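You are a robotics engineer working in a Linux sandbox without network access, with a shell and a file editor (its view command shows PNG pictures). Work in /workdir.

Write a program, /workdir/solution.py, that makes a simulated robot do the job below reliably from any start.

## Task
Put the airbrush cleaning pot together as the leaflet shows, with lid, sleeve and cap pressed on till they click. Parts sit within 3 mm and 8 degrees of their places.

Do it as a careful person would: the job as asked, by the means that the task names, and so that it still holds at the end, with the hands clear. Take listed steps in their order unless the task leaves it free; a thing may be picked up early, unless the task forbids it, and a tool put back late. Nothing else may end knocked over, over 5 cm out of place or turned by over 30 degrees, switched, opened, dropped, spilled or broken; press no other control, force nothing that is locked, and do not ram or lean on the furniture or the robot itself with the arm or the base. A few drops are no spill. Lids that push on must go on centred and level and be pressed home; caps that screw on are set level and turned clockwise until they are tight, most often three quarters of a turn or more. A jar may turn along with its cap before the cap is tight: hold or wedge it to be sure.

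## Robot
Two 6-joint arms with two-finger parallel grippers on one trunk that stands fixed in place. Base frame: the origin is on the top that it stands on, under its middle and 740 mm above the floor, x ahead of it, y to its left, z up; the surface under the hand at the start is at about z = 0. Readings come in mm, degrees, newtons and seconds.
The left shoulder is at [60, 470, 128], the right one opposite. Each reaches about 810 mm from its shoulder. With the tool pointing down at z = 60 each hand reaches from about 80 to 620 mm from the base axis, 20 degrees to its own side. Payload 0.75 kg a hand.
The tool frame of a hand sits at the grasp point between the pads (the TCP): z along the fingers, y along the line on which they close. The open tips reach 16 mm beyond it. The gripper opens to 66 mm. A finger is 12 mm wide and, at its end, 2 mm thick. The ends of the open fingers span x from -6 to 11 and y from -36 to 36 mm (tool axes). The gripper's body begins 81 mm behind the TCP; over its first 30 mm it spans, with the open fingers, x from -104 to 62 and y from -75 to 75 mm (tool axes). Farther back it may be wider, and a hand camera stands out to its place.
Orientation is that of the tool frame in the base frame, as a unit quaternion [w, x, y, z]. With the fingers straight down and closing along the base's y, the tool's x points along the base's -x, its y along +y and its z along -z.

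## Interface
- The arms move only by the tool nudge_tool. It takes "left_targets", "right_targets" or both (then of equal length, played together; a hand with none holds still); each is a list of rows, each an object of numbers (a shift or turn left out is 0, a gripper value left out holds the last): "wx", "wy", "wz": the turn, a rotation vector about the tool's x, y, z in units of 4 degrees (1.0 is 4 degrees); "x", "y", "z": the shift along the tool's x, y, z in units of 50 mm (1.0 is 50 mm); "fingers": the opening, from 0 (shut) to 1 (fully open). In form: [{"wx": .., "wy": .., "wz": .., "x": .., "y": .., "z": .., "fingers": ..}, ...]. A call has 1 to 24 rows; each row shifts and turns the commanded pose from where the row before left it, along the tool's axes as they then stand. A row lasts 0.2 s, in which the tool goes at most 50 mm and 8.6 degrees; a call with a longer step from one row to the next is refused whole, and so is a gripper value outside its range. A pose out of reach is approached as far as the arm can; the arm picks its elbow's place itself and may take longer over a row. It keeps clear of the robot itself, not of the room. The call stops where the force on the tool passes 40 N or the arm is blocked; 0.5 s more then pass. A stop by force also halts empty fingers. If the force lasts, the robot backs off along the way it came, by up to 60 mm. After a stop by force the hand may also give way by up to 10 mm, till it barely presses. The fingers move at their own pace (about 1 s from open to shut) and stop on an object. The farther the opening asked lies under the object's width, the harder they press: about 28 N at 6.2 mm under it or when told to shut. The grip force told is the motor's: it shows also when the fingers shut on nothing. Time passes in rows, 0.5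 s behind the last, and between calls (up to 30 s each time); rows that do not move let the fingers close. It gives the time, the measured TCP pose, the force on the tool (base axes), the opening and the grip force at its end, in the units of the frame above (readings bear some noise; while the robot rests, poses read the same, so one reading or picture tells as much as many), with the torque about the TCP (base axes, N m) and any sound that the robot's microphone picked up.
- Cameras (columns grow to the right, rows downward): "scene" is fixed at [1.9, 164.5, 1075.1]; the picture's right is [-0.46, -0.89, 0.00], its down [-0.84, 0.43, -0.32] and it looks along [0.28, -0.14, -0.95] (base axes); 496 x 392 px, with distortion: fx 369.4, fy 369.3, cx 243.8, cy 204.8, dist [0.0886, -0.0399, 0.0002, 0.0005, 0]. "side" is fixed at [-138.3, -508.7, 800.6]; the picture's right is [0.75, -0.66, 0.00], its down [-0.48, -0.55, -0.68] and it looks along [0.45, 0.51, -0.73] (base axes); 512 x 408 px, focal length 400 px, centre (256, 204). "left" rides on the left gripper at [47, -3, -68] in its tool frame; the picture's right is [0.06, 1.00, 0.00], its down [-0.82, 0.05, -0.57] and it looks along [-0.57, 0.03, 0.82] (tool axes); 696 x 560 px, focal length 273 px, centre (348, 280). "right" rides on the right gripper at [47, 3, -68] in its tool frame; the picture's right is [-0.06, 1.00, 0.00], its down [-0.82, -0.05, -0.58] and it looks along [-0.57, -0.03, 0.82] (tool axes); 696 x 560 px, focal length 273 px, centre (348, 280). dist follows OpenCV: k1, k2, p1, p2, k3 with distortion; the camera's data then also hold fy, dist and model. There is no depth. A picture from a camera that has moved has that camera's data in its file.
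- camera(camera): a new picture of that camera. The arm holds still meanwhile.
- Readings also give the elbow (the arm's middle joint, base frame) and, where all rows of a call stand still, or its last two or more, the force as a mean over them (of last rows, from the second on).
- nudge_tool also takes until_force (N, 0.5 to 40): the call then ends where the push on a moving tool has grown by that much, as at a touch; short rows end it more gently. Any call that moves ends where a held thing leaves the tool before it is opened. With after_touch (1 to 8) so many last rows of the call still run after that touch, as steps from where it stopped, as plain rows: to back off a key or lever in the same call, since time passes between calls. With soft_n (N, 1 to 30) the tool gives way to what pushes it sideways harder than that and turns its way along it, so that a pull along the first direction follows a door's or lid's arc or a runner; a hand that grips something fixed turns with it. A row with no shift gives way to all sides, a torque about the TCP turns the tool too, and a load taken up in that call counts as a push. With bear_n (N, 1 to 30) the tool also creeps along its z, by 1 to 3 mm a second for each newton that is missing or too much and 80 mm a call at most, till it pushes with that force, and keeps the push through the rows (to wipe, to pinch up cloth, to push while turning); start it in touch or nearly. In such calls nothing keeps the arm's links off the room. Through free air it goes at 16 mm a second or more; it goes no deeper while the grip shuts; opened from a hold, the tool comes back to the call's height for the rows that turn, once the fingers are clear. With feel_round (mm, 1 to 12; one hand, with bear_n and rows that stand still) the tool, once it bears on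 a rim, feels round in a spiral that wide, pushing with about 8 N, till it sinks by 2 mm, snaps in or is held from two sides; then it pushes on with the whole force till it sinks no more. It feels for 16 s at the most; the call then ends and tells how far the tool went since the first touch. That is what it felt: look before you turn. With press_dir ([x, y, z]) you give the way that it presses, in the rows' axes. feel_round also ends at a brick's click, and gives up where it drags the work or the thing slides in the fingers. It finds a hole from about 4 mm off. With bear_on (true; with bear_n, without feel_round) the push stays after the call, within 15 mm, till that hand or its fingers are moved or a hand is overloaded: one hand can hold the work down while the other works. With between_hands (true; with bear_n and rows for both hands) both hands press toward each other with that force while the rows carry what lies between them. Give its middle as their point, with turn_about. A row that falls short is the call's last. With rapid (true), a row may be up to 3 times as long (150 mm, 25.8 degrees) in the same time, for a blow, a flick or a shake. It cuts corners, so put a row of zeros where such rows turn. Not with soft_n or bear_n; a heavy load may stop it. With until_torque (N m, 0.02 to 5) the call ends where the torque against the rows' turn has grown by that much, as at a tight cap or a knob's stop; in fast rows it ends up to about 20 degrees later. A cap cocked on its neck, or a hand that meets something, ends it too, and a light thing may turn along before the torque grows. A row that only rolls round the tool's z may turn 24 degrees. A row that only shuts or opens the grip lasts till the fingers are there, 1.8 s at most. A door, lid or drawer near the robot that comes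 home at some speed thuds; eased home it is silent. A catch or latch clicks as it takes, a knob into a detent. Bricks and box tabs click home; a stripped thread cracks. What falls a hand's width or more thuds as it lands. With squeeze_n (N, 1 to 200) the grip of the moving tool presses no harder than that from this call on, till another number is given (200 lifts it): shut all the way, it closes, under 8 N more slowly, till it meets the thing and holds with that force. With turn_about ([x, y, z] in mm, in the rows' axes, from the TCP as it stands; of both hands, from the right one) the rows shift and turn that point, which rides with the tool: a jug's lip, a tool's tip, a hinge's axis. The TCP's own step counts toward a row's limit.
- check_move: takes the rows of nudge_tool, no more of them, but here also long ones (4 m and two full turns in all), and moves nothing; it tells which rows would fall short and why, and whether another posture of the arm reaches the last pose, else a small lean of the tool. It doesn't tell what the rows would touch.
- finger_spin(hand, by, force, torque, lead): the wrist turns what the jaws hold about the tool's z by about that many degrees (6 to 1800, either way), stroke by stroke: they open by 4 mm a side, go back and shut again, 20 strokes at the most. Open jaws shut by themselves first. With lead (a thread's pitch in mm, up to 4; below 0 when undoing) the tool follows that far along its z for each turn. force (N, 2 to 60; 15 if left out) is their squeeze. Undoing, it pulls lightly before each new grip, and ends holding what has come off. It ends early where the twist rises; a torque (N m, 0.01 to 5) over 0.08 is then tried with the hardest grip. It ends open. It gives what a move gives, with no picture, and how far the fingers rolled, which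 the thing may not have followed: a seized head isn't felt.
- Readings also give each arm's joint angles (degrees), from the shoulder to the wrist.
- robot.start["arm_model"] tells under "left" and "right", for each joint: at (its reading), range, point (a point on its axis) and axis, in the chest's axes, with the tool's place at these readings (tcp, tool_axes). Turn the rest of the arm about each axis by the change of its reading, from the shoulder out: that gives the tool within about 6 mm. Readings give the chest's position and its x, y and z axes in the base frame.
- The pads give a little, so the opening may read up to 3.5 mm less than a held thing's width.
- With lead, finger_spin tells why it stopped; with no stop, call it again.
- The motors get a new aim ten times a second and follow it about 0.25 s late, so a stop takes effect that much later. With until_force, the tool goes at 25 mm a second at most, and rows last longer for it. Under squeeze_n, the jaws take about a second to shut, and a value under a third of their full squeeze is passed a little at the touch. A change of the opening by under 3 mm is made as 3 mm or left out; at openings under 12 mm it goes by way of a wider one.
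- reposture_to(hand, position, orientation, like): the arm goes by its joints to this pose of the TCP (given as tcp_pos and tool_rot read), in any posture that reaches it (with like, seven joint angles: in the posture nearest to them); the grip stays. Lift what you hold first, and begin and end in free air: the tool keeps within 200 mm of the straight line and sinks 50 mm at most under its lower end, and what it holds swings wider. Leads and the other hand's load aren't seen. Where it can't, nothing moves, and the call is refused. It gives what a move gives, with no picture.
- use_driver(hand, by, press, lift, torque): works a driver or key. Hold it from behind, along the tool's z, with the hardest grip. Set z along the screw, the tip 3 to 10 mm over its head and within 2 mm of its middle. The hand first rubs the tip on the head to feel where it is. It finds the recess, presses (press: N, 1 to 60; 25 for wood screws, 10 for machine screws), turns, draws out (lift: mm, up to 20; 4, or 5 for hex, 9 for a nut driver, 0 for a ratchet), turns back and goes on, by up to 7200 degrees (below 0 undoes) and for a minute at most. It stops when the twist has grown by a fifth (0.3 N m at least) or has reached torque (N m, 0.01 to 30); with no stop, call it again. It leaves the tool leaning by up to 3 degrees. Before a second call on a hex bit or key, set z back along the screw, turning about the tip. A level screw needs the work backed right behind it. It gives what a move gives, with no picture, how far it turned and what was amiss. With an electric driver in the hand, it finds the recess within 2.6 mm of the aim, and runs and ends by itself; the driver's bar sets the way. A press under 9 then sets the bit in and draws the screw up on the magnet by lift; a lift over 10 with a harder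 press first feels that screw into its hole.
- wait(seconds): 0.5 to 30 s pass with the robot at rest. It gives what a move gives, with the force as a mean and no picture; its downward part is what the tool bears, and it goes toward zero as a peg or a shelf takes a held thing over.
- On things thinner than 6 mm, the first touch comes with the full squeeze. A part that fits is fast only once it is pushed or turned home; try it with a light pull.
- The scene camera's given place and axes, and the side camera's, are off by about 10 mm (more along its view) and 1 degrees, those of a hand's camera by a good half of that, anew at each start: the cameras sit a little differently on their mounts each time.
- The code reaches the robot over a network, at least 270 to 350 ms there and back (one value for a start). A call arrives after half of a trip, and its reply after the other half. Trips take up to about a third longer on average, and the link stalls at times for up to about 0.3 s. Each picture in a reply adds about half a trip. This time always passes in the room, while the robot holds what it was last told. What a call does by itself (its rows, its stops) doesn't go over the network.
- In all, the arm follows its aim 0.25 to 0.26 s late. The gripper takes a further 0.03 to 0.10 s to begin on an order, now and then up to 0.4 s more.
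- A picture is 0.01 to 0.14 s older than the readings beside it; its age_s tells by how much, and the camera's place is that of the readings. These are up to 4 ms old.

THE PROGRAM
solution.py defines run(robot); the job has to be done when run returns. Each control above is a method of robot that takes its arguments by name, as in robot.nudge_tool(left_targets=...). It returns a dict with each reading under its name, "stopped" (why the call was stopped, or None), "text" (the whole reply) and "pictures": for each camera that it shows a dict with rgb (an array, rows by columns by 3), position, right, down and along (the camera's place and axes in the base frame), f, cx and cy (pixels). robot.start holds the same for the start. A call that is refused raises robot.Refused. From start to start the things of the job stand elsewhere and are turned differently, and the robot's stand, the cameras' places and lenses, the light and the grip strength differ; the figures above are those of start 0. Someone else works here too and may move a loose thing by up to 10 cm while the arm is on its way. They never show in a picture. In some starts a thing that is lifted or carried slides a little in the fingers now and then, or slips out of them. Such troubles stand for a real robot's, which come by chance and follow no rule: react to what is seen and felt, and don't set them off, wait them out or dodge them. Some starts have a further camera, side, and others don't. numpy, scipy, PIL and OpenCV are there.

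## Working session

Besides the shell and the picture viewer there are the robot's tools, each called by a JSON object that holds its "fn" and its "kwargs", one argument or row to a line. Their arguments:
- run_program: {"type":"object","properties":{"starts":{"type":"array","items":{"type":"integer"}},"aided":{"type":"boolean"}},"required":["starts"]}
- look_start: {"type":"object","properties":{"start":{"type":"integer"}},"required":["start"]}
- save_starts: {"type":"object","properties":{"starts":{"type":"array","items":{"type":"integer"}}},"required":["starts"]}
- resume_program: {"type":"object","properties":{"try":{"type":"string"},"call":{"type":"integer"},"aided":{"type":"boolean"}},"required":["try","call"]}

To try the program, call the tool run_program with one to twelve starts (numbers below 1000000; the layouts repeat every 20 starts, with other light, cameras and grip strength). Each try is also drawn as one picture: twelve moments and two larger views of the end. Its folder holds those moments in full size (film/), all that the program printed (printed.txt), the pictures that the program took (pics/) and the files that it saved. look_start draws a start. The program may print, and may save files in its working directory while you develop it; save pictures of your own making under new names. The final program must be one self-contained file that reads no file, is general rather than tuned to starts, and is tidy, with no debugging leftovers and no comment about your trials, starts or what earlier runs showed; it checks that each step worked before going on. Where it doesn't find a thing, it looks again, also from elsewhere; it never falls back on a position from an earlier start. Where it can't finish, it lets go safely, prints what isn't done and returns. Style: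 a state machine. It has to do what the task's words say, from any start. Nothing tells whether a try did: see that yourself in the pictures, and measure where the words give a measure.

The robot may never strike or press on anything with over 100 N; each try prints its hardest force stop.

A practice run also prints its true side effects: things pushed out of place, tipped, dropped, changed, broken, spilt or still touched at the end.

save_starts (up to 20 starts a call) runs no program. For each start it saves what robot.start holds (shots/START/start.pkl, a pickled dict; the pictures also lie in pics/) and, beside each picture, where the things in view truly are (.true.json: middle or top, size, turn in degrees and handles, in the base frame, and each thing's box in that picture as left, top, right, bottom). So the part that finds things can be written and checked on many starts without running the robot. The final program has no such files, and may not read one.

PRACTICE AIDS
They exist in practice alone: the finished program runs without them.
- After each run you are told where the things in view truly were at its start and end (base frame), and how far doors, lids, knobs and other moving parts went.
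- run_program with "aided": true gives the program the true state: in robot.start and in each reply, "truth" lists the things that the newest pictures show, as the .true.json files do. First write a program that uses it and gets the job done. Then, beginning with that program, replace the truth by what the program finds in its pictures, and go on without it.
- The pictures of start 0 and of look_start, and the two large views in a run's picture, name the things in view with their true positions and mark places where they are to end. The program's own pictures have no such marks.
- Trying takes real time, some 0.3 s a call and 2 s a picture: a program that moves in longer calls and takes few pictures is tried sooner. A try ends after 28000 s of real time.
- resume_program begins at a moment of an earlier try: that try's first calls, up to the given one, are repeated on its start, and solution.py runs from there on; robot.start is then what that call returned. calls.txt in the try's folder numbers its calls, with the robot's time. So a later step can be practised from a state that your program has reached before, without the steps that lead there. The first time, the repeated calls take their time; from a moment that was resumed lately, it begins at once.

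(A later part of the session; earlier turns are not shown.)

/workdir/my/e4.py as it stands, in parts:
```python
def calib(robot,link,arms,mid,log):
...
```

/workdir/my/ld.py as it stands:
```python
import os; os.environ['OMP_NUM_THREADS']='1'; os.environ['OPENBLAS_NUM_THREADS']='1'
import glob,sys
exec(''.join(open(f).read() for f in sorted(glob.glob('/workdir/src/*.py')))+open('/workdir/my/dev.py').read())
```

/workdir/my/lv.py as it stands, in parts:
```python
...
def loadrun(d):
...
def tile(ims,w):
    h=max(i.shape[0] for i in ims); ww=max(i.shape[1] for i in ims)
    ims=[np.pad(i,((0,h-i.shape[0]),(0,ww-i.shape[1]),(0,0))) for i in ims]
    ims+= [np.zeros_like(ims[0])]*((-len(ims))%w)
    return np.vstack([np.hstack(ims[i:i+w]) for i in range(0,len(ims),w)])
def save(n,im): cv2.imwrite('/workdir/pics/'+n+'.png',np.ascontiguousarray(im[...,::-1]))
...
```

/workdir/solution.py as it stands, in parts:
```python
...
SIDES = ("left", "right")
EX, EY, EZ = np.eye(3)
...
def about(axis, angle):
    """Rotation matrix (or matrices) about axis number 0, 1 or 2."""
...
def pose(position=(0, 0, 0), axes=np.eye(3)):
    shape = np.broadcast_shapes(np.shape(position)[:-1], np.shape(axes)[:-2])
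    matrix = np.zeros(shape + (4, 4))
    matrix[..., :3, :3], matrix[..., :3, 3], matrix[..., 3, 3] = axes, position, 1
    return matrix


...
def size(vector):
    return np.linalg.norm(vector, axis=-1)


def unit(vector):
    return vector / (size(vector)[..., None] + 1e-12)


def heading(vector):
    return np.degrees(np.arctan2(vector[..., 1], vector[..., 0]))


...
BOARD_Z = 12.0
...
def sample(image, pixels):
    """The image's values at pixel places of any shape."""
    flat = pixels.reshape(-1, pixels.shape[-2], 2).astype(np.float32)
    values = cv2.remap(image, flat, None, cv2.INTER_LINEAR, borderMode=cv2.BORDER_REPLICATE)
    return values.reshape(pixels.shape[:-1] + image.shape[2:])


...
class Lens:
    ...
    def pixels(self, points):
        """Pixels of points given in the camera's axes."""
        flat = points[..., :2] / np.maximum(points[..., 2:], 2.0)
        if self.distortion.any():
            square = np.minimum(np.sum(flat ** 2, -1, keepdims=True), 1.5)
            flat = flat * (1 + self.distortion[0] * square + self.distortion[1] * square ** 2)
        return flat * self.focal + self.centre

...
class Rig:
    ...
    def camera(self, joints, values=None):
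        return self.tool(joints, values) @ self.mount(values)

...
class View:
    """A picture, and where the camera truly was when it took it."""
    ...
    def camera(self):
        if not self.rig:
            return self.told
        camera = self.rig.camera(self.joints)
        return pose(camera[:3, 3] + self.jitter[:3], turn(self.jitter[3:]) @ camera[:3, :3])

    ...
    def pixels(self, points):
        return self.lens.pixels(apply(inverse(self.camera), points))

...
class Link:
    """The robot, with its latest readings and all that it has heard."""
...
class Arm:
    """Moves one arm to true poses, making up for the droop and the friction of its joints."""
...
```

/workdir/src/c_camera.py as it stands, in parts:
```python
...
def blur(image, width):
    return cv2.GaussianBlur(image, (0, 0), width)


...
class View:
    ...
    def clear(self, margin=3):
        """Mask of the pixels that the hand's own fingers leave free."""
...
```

```bash
cd /workdir && cat > src/f_parts.py <<'EOF'
# ---------------------------------------------------------------------------- the parts' shapes

class Round:
    """A turned solid, or a hole, from its (radius, height) profile.  Sharp rings show even against the part itself."""

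    def __init__(self, profile, x=0.0, hollow=False, sharp=()):
        self.radii, self.heights = np.array(profile, float).T
        self.centre, self.hollow = x * EX, hollow
        rings = []
        for index, (radius, height) in enumerate(profile):
            axes = about(2, np.linspace(0, 360, int(16 + 1.8 * radius), endpoint=False))
            rings.append(np.c_[self.centre + axes[..., 0] * radius + EZ * height, axes[..., 1],
                               np.full(len(axes), index in sharp)])
        self.rings = np.vstack(rings)

    def distance(self, points):
        height = points[..., 2]
        beside = np.hypot(points[..., 0] - self.centre[0], points[..., 1]) - np.interp(height, self.heights, self.radii)
        return np.maximum(beside, np.maximum(self.heights[0] - height, height - self.heights[-1]))

    def edges(self, eye):
        """Rows of point (3), tangent (3) and sharpness: the rings, and the flanks as the eye sees them."""
        if self.hollow:
            return self.rings
        heights = np.linspace(self.heights[0], self.heights[-1], 4 + int(np.ptp(self.heights) / 3))[1:-1]
        radii = np.interp(heights, self.heights, self.radii)
        spread = np.degrees(np.arccos(np.minimum(radii / (size((eye - self.centre)[:2]) + 1e-6), 1)))
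        flanks = [np.c_[self.centre + about(2, heading(eye - self.centre) + way * spread)[..., 0] * radii[:, None]
                        + EZ * heights[:, None], np.tile([0, 0, 1, 0], (len(heights), 1))] for way in (-1, 1)]
        return np.vstack([self.rings] + flanks)


class Block:
    """A box, or a square hole.  If sharp, its top edges show even against the part itself."""

    def __init__(self, half, low, high, x=0.0, y=0.0, hollow=False, sharp=False):
        self.centre, self.half = np.array([x, y, (low + high) / 2]), np.array([*half, (high - low) / 2])
        self.hollow = hollow
        lines = []
        for axis, first, second in itertools.product(range(3), (-1, 1), (-1, 1)):
            for share in np.linspace(-1, 1, 4 + int(self.half[axis] / 1.4))[1:-1]:
                corner = np.roll([share, first, second], axis)
                lines.append(np.r_[self.centre + corner * self.half, np.eye(3)[axis], sharp and corner[2] == 1])
        self.lines = np.array(lines)

    def distance(self, points):
        beyond = np.abs(points - self.centre) - self.half
        return np.maximum(np.maximum(beyond[..., 0], beyond[..., 1]), beyond[..., 2])

    def edges(self, eye):
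        return self.lines


class Part:
    """A part's shape in its own axes: the origin under its middle and z up, as it sits in the finished pot."""

    ALONG_RAY = np.r_[0.6, 1.2, np.arange(2, 60, 1.7)][:, None]

    def __init__(self, name, pieces, tilts, symmetry=0):
        """It can lie on a level top at the tilts about its y axis; symmetry is its period in yaw, 0 if round."""
        self.name, self.pieces, self.tilts, self.symmetry = name, pieces, tilts, symmetry
        self.skin = np.vstack([piece.edges(EX * 500)[:, :3] for piece in pieces if not piece.hollow])
        self.height, self.radius = self.skin[:, 2].max(), size(self.skin[:, :2]).max()
        self.middle = EZ * self.height / 2

    def distance(self, points):
        """About how far points lie outside the part; below zero within it."""
        distance = np.inf
        for piece in self.pieces:
            own = piece.distance(points)
            distance = np.maximum(distance, -own) if piece.hollow else np.minimum(distance, own)
        return distance

    def lying(self, place, yaw, tilt):
        """Its pose when it rests on a level top with its middle over this place."""
        tipped = about(1, tilt)
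        rise = -((self.skin - self.middle) @ tipped[2]).min()
        return pose(place + EZ * rise, about(2, yaw) @ tipped) @ pose(-self.middle)

    def outline(self, eye):
        """Points and tangents of the edges that show from the eye."""
        edges = np.vstack([piece.edges(eye) for piece in self.pieces])
        rays = unit(eye - edges[:, :3])[:, None]
        hidden = self.distance(edges[:, None, :3] + self.ALONG_RAY * rays).min(1) < -0.08
        backed = self.distance(edges[:, None, :3] - self.ALONG_RAY * rays).min(1) < -0.02
        edges = edges[~hidden & ((edges[:, 6] > 0) | ~backed)]
        return edges[:, :3], edges[:, 3:6]


LID_TOP, COLLAR_TOP, SOCKET_TOP, SOCKET_X, HOLE_X = 14.0, 25.0, 28.0, -32.0, 31.5
JAR = Part("jar", [Round([(44, 0), (44, 90)])], (0,))
LID = Part("lid", [Round([(48.4, 0), (48.4, 12.5), (46.9, LID_TOP)]),
                   Round([(15.4, LID_TOP - 1), (15.4, 23.8), (14.2, COLLAR_TOP)]),
                   Block((7.5, 7.5), LID_TOP - 1, SOCKET_TOP, SOCKET_X, sharp=True),
                   Round([(12.7, LID_TOP), (12.7, COLLAR_TOP)], hollow=True, sharp=[1]),
                   Block((4.7, 4.7), LID_TOP, SOCKET_TOP, SOCKET_X, hollow=True, sharp=True),
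                   Round([(6.9, 10), (6.9, LID_TOP)], HOLE_X, hollow=True, sharp=[1])], (0,), 360)
SLEEVE = Part("sleeve", [Round([(5.4, 0), (6.65, 1.5), (6.65, 9.5)]),
                         Round([(9.4, 9), (9.4, 26.2), (8.6, 27)], sharp=[0])], (0, 90, 180))
REST = Part("rest", [Block((4.25, 4.25), 0, 15), Block((5.65, 5.65), 14.2, 53), Block((5.75, 12.55), 52, 56.3),
                     Block((5.7, 2.1), 55, 71.5, y=10.45), Block((5.7, 2.1), 55, 71.5, y=-10.45)], (90,), 180)
FELT = Part("felt", [Round([(11.3, 0), (12.1, 0.8), (12.1, 19.2), (11.3, 20)])], (0, 90))
CAP = Part("cap", [Round([(19.35, 0), (19.35, 22.5), (17.9, 24)])], (0, 90))


EOF
cat > my/e5.py <<'EOF'
exec(open('/workdir/my/e4.py').read().split('def run')[0])
def find_board(views):
    cells = np.stack(np.meshgrid(np.arange(40, 640, 3.0), np.arange(-480, 480, 3.0), [BOARD_Z], indexing="ij"), -1)[:, :, 0]
    votes=0
    for v in views:
        px=v.pixels(cells); votes=votes+sample(v.wood(),px)
    wood=cv2.morphologyEx((votes>0).astype(np.uint8),cv2.MORPH_OPEN,np.ones((5,5),np.uint8))
    n,lab,st,_=cv2.connectedComponentsWithStats(wood); k=1+st[1:,4].argmax()
    return np.r_[cv2.minAreaRect(cells[lab==k][:,:2].astype(np.float32))[0],12]
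def run(robot):
    f=open('log.txt','w'); log=lambda *a:print(*a,file=f,flush=True)
    link=Link(robot); arms=[Arm(link,h) for h in SIDES]
    mid=find_board([View(robot.start['pictures']['scene'])])
    C,V=calib(robot,link,arms,mid,log)
    r=robot.camera(camera='scene'); T={t['name']:t for t in robot.start['truth']+r['truth']}
    pickle.dump(dict(truth=T,start=dict(robot.start),scene=r['pictures']['scene'],rigs=[vars(a.rig)|{'chain':None} for a in arms],views=[(n,v.rig.side,v.rgb,v.told,v.jitter,v.opening) for n,v in [('cal',v) for v in V]]),open('log.pkl','wb'))
EOF
cat src/*.py my/dev.py my/e5.py > solution.py
```

```text
(no output)
```

{"fn": "run_program", "kwargs": {
  "starts": [0,1,2,3,5,6,7,9,12,15,17,19],
  "aided": true
}}

```text
start 0: the program ran to its end; ended at 73 s after 35 calls; force stops 0; side effects: none; picture: runs/007_start0/film.png
truly, at the start (base frame, mm): glass jar middle [288.0, -20.0, 57.0], turned 87.0 degrees; forked rest middle [217.0, 244.0, 18.0], turned -170.0 degrees; felt filter middle [325.0, -105.0, 22.0], turned -39.0 degrees; pot lid middle [184.0, 134.0, 26.0], turned -130.0 degrees; rubber inlet sleeve middle [185.0, -306.0, 21.0], turned 143.0 degrees; filter cap middle [193.0, 10.0, 24.0], turned 47.0 degrees; display stand box middle [322.0, 674.0, 8.0], turned -92.0 degrees; work board middle [238.0, -20.0, 12.0], turned -95.0 degrees
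truly, at the end (base frame, mm): glass jar middle [288.0, -20.0, 57.0], turned 87.0 degrees; forked rest middle [217.0, 244.0, 18.0], turned -170.0 degrees; felt filter middle [325.0, -105.0, 22.0], turned -39.0 degrees; pot lid middle [184.0, 134.0, 26.0], turned -130.0 degrees; rubber inlet sleeve middle [185.0, -306.0, 21.0], turned 143.0 degrees; filter cap middle [193.0, 10.0, 24.0], turned 47.0 degrees; display stand box middle [322.0, 674.0, 8.0], turned -92.0 degrees

start 1: the program ran to its end; ended at 76 s after 35 calls; force stops 0; side effects: none; picture: runs/007_start1/film.png
truly, at the start (base frame, mm): glass jar middle [296.0, 39.0, 57.0], turned 96.0 degrees; forked rest middle [314.0, 278.0, 18.0], turned -163.0 degrees; felt filter middle [295.0, -64.0, 22.0], turned -163.0 degrees; pot lid middle [330.0, 167.0, 26.0], turned -90.0 degrees; rubber inlet sleeve middle [284.0, -222.0, 21.0], turned -74.0 degrees; filter cap middle [426.0, 76.0, 24.0], turned -41.0 degrees; work board middle [361.0, 18.0, 12.0], turned -90.0 degrees; cleaning pot leaflet middle [631.0, -25.0, 133.0], turned -92.0 degrees
truly, at the end (base frame, mm): glass jar middle [296.0, 39.0, 57.0], turned 96.0 degrees; forked rest middle [314.0, 278.0, 18.0], turned -163.0 degrees; felt filter middle [295.0, -64.0, 22.0], turned -163.0 degrees; pot lid middle [330.0, 167.0, 26.0], turned -90.0 degrees; rubber inlet sleeve middle [284.0, -222.0, 21.0], turned -74.0 degrees; filter cap middle [426.0, 76.0, 24.0], turned -41.0 degrees; display stand box middle [422.0, 674.0, 8.0], turned -92.0 degrees

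start 2: the program ran to its end; ended at 75 s after 35 calls; force stops 0; side effects: none; picture: runs/007_start2/film.png
truly, at the start (base frame, mm): glass jar middle [334.0, 11.0, 57.0], turned -103.0 degrees; forked rest middle [207.0, 259.0, 18.0], turned -165.0 degrees; felt filter middle [348.0, -105.0, 22.0], turned -105.0 degrees; pot lid middle [210.0, 160.0, 26.0], turned -79.0 degrees; rubber inlet sleeve middle [170.0, -99.0, 21.0], turned -180.0 degrees; filter cap middle [307.0, 110.0, 24.0], turned 36.0 degrees; work board middle [254.0, -2.0, 12.0], turned -90.0 degrees; cleaning pot leaflet middle [521.0, 3.0, 133.0], turned -92.0 degrees
truly, at the end (base frame, mm): glass jar middle [334.0, 11.0, 57.0], turned -103.0 degrees; forked rest middle [207.0, 259.0, 18.0], turned -165.0 degrees; felt filter middle [348.0, -105.0, 22.0], turned -105.0 degrees; pot lid middle [210.0, 160.0, 26.0], turned -79.0 degrees; rubber inlet sleeve middle [170.0, -99.0, 21.0], turned -180.0 degrees; filter cap middle [307.0, 110.0, 24.0], turned 36.0 degrees; display stand box middle [322.0, 674.0, 8.0], turned -92.0 degrees

start 3: the program ran to its end; ended at 75 s after 35 calls; force stops 0; side effects: none; picture: runs/007_start3/film.png
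truly, at the start (base frame, mm): glass jar middle [348.0, 13.0, 57.0], turned 26.0 degrees; forked rest middle [203.0, 286.0, 18.0], turned -164.0 degrees; felt filter middle [235.0, 170.0, 22.0], turned 29.0 degrees; pot lid middle [208.0, 78.0, 26.0], turned 76.0 degrees; rubber inlet sleeve middle [220.0, -265.0, 21.0], turned -89.0 degrees; filter cap middle [325.0, -162.0, 24.0], turned -45.0 degrees; cleaning pot leaflet middle [528.0, -12.0, 133.0], turned -90.0 degrees; work board middle [255.0, 27.0, 12.0], turned -88.0 degrees
truly, at the end (base frame, mm): glass jar middle [348.0, 13.0, 57.0], turned 26.0 degrees; forked rest middle [203.0, 286.0, 18.0], turned -164.0 degrees; felt filter middle [235.0, 170.0, 22.0], turned 29.0 degrees; pot lid middle [208.0, 78.0, 26.0], turned 76.0 degrees; rubber inlet sleeve middle [220.0, -265.0, 21.0], turned -89.0 degrees; filter cap middle [325.0, -162.0, 24.0], turned -45.0 degrees

start 5: the program ran to its end; ended at 75 s after 35 calls; force stops 0; side effects: none; picture: runs/007_start5/film.png
truly, at the start (base frame, mm): glass jar middle [356.0, -186.0, 57.0], turned 126.0 degrees; forked rest middle [208.0, 249.0, 18.0], turned -167.0 degrees; felt filter middle [334.0, -91.0, 22.0], turned -41.0 degrees; pot lid middle [189.0, 107.0, 26.0], turned -86.0 degrees; rubber inlet sleeve middle [183.0, -142.0, 26.0], turned -90.0 degrees; filter cap middle [320.0, 22.0, 24.0], turned -59.0 degrees; display stand box middle [322.0, 674.0, 8.0], turned -92.0 degrees
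truly, at the end (base frame, mm): glass jar middle [356.0, -186.0, 57.0], turned 126.0 degrees; forked rest middle [208.0, 249.0, 18.0], turned -167.0 degrees; felt filter middle [334.0, -91.0, 22.0], turned -41.0 degrees; pot lid middle [189.0, 107.0, 26.0], turned -86.0 degrees; rubber inlet sleeve middle [183.0, -142.0, 26.0], turned -90.0 degrees; filter cap middle [320.0, 22.0, 24.0], turned -59.0 degrees; display stand box middle [322.0, 674.0, 8.0], turned -92.0 degrees

start 6: the program ran to its end; ended at 74 s after 35 calls; force stops 0; side effects: none; picture: runs/007_start6/film.png
truly, at the start (base frame, mm): glass jar middle [298.0, -22.0, 57.0], turned -155.0 degrees; forked rest middle [271.0, 270.0, 18.0], turned -161.0 degrees; felt filter middle [451.0, -158.0, 22.0], turned -161.0 degrees; pot lid middle [323.0, 140.0, 26.0], turned 31.0 degrees; rubber inlet sleeve middle [286.0, -305.0, 21.0], turned -164.0 degrees; filter cap middle [292.0, -146.0, 24.0], turned 55.0 degrees; work board middle [330.0, 12.0, 12.0], turned -87.0 degrees; cleaning pot leaflet middle [627.0, 28.0, 133.0], turned -89.0 degrees
truly, at the end (base frame, mm): glass jar middle [298.0, -22.0, 57.0], turned -155.0 degrees; forked rest middle [271.0, 270.0, 18.0], turned -161.0 degrees; felt filter middle [451.0, -158.0, 22.0], turned -161.0 degrees; pot lid middle [323.0, 140.0, 26.0], turned 31.0 degrees; rubber inlet sleeve middle [286.0, -305.0, 21.0], turned -164.0 degrees; filter cap middle [292.0, -146.0, 24.0], turned 55.0 degrees

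start 7: the program ran to its end; ended at 72 s after 35 calls; force stops 0; side effects: none; picture: runs/007_start7/film.png
truly, at the start (base frame, mm): glass jar middle [191.0, -48.0, 57.0], turned 97.0 degrees; forked rest middle [177.0, 288.0, 18.0], turned -162.0 degrees; felt filter middle [344.0, -75.0, 22.0], turned 126.0 degrees; pot lid middle [291.0, 184.0, 26.0], turned -39.0 degrees; rubber inlet sleeve middle [183.0, -206.0, 21.0], turned -111.0 degrees; filter cap middle [326.0, 14.0, 24.0], turned 18.0 degrees; display stand box middle [322.0, 674.0, 8.0], turned -92.0 degrees
truly, at the end (base frame, mm): glass jar middle [191.0, -48.0, 57.0], turned 97.0 degrees; forked rest middle [177.0, 288.0, 18.0], turned -162.0 degrees; felt filter middle [344.0, -75.0, 22.0], turned 126.0 degrees; pot lid middle [291.0, 184.0, 26.0], turned -39.0 degrees; rubber inlet sleeve middle [183.0, -206.0, 21.0], turned -111.0 degrees; filter cap middle [326.0, 14.0, 24.0], turned 18.0 degrees; display stand box middle [322.0, 674.0, 8.0], turned -92.0 degrees

start 9: the program ran to its end; ended at 74 s after 35 calls; force stops 0; side effects: none; picture: runs/007_start9/film.png
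truly, at the start (base frame, mm): glass jar middle [294.0, -72.0, 57.0], turned 5.0 degrees; forked rest middle [211.0, 247.0, 18.0], turned -167.0 degrees; felt filter middle [208.0, 43.0, 22.0], turned -48.0 degrees; pot lid middle [273.0, 142.0, 26.0], turned 129.0 degrees; rubber inlet sleeve middle [327.0, -237.0, 21.0], turned -29.0 degrees; filter cap middle [198.0, -182.0, 24.0], turned 40.0 degrees; work board middle [251.0, -14.0, 12.0], turned -91.0 degrees; cleaning pot leaflet middle [523.0, 56.0, 133.0], turned -92.0 degrees
truly, at the end (base frame, mm): glass jar middle [294.0, -72.0, 57.0], turned 5.0 degrees; forked rest middle [211.0, 247.0, 18.0], turned -167.0 degrees; felt filter middle [208.0, 43.0, 22.0], turned -48.0 degrees; pot lid middle [273.0, 142.0, 26.0], turned 129.0 degrees; rubber inlet sleeve middle [327.0, -237.0, 21.0], turned -29.0 degrees; filter cap middle [198.0, -182.0, 24.0], turned 40.0 degrees; display stand box middle [322.0, 674.0, 8.0], turned -92.0 degrees

start 12: the program ran to its end; ended at 75 s after 35 calls; force stops 0; side effects: none; picture: runs/007_start12/film.png
truly, at the start (base frame, mm): glass jar middle [278.0, -67.0, 57.0], turned 165.0 degrees; forked rest middle [211.0, 256.0, 18.0], turned -164.0 degrees; felt filter middle [281.0, -223.0, 22.0], turned 34.0 degrees; pot lid middle [288.0, 115.0, 26.0], turned 90.0 degrees; rubber inlet sleeve middle [178.0, 125.0, 21.0], turned 100.0 degrees; filter cap middle [369.0, -92.0, 24.0], turned -72.0 degrees; work board middle [261.0, -4.0, 12.0], turned -89.0 degrees; cleaning pot leaflet middle [532.0, -36.0, 133.0], turned -90.0 degrees
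truly, at the end (base frame, mm): glass jar middle [278.0, -67.0, 57.0], turned 165.0 degrees; forked rest middle [211.0, 256.0, 18.0], turned -164.0 degrees; felt filter middle [281.0, -223.0, 22.0], turned 34.0 degrees; pot lid middle [288.0, 115.0, 26.0], turned 90.0 degrees; rubber inlet sleeve middle [178.0, 125.0, 21.0], turned 100.0 degrees; filter cap middle [369.0, -92.0, 24.0], turned -72.0 degrees

start 15: the program ran to its end; ended at 74 s after 35 calls; force stops 0; side effects: none; picture: runs/007_start15/film.png
truly, at the start (base frame, mm): glass jar middle [395.0, -96.0, 57.0], turned -102.0 degrees; forked rest middle [252.0, 236.0, 18.0], turned -166.0 degrees; felt filter middle [260.0, -39.0, 22.0], turned -89.0 degrees; pot lid middle [310.0, 118.0, 26.0], turned 77.0 degrees; rubber inlet sleeve middle [224.0, -29.0, 21.0], turned -69.0 degrees; filter cap middle [312.0, -224.0, 24.0], turned 164.0 degrees; work board middle [298.0, -25.0, 12.0], turned -90.0 degrees; cleaning pot leaflet middle [570.0, -104.0, 133.0], turned -92.0 degrees
truly, at the end (base frame, mm): glass jar middle [333.0, -97.0, 57.0], turned -102.0 degrees; forked rest middle [252.0, 236.0, 18.0], turned -165.0 degrees; felt filter middle [260.0, -39.0, 22.0], turned -89.0 degrees; pot lid middle [310.0, 118.0, 26.0], turned 77.0 degrees; rubber inlet sleeve middle [224.0, -29.0, 21.0], turned -69.0 degrees; filter cap middle [312.0, -224.0, 24.0], turned 164.0 degrees

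start 17: the program ran to its end; ended at 76 s after 35 calls; force stops 0; side effects: none; picture: runs/007_start17/film.png
truly, at the start (base frame, mm): glass jar middle [443.0, -53.0, 57.0], turned 20.0 degrees; forked rest middle [292.0, 282.0, 18.0], turned -166.0 degrees; felt filter middle [424.0, -164.0, 22.0], turned 28.0 degrees; pot lid middle [351.0, 178.0, 26.0], turned -26.0 degrees; rubber inlet sleeve middle [368.0, -252.0, 21.0], turned 129.0 degrees; filter cap middle [338.0, -80.0, 24.0], turned -80.0 degrees; work board middle [339.0, 22.0, 12.0], turned -90.0 degrees; cleaning pot leaflet middle [620.0, 10.0, 133.0], turned -89.0 degrees
truly, at the end (base frame, mm): glass jar middle [443.0, -53.0, 57.0], turned 20.0 degrees; forked rest middle [292.0, 282.0, 18.0], turned -166.0 degrees; felt filter middle [424.0, -164.0, 22.0], turned 28.0 degrees; pot lid middle [351.0, 178.0, 26.0], turned -26.0 degrees; rubber inlet sleeve middle [368.0, -252.0, 21.0], turned 129.0 degrees; filter cap middle [338.0, -80.0, 24.0], turned -80.0 degrees

start 19: the program ran to its end; ended at 72 s after 35 calls; force stops 0; side effects: none; picture: runs/007_start19/film.png
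truly, at the start (base frame, mm): glass jar middle [335.0, -190.0, 57.0], turned 130.0 degrees; forked rest middle [199.0, 252.0, 18.0], turned -166.0 degrees; felt filter middle [330.0, 9.0, 22.0], turned 152.0 degrees; pot lid middle [291.0, 130.0, 26.0], turned 41.0 degrees; rubber inlet sleeve middle [169.0, -317.0, 21.0], turned 151.0 degrees; filter cap middle [228.0, -25.0, 24.0], turned 40.0 degrees; display stand box middle [322.0, 674.0, 8.0], turned -92.0 degrees
truly, at the end (base frame, mm): glass jar middle [335.0, -190.0, 57.0], turned 130.0 degrees; forked rest middle [199.0, 252.0, 18.0], turned -166.0 degrees; felt filter middle [330.0, 9.0, 22.0], turned 152.0 degrees; pot lid middle [291.0, 130.0, 26.0], turned 41.0 degrees; rubber inlet sleeve middle [169.0, -317.0, 21.0], turned 151.0 degrees; filter cap middle [228.0, -25.0, 24.0], turned 40.0 degrees; display stand box middle [322.0, 674.0, 8.0], turned -92.0 degrees
```

```bash
cd /workdir && grep -h -e calib -e fingers runs/007*/log.txt | tr '\n' ' ' && cat >> my/lv.py <<'EOF'
NAMES={'glass jar':JAR,'pot lid':LID,'rubber inlet sleeve':SLEEVE,'forked rest':REST,'felt filter':FELT,'filter cap':CAP}
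EOF
cat > my/c1.py <<'EOF'
exec(open('/workdir/my/lv.py').read())
rng=np.random.default_rng(0)
out={}
ims=[]
for d in sorted(glob.glob('runs/007*')):
    L,rigs,V=loadrun(d); ims+=[V[2].rgb[::-2,::-2],V[10].rgb[::-2,::-2]]
    for v in V:
        w=v.wood()>0; wood=np.median(v.rgb[w],0); t=np.log(blur(v.rgb.astype(np.float32),.7)+8)-np.log(wood+8)
        f=np.dstack([t[...,0]-t[...,1],t[...,2]-t[...,1],t[...,1]]).astype(np.float32); cl=v.clear()
        out.setdefault('wood',[]).append(f[w][rng.integers(0,w.sum(),100)]); out.setdefault('woodrgb',[]).append(wood[None])
        for n,p in NAMES.items():
            c=np.array(L['truth'][n]['centre']); r={'glass jar':25,'pot lid':25,'forked rest':1.5,'filter cap':9}.get(n,4)
            px=v.pixels(c+rng.uniform(-r,r,(60,3))*[1,1,.2 if n=='pot lid' else 1]); ok=sample(cl,px[None])[0]>0
            if size(c-v.camera[:3,3])<330 and ok.any(): out.setdefault(n,[]).append(sample(f,px[None])[0][ok])
for n,a in out.items(): print(n); print(np.percentile(np.vstack(a),[3,15,50,85,97],axis=0).T)
save('g1',tile(ims,6))
EOF
python my/c1.py
```

```text
fingers True fingers True calib True 37 fingers True fingers True calib True 36 fingers True fingers True calib True 41 fingers True fingers True calib True 37 fingers True fingers True calib True 40 fingers True fingers True calib True 39 fingers True fingers True calib True 36 fingers True fingers True calib True 38 fingers True fingers True calib True 39 fingers True fingers True calib True 37 fingers True fingers True calib True 39 fingers True fingers True calib True 39 wood
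[[-0.11 -0.06 -0.    0.02  0.06]
 [-0.1  -0.05 -0.    0.09  0.19]
 [-0.3  -0.13 -0.    0.1   0.18]]
woodrgb
[[160.01 175.05 198.5  221.95 242.98]
 [123.01 138.05 160.   177.   194.99]
 [ 80.01  89.   106.   118.95 131.99]]
pot lid
[[-0.2  -0.19 -0.16 -0.11 -0.03]
 [ 0.24  0.3   0.35  0.38  0.4 ]
 [-2.56 -1.66 -0.99 -0.69 -0.48]]
forked rest
[[-0.27 -0.25 -0.24 -0.18 -0.07]
 [ 0.2   0.32  0.41  0.43  0.43]
 [-0.98 -0.71 -0.07 -0.02  0.01]]
filter cap
[[-0.67 -0.63 -0.56 -0.38 -0.23]
 [ 0.46  0.65  0.78  0.83  0.89]
 [-1.3  -0.78 -0.47 -0.28 -0.06]]
glass jar
[[-0.2  -0.14 -0.08 -0.04  0.  ]
 [-0.03  0.02  0.1   0.16  0.26]
 [-0.32 -0.22 -0.12 -0.02  0.1 ]]
felt filter
[[-0.24 -0.19 -0.16 -0.11 -0.04]
 [ 0.11  0.19  0.29  0.32  0.37]
 [-0.25  0.11  0.29  0.38  0.43]]
rubber inlet sleeve
[[ 0.24  0.88  0.98  1.08  1.14]
 [-0.07  0.02  0.14  0.2   0.25]
 [-2.19 -1.47 -1.14 -0.94 -0.73]]
```

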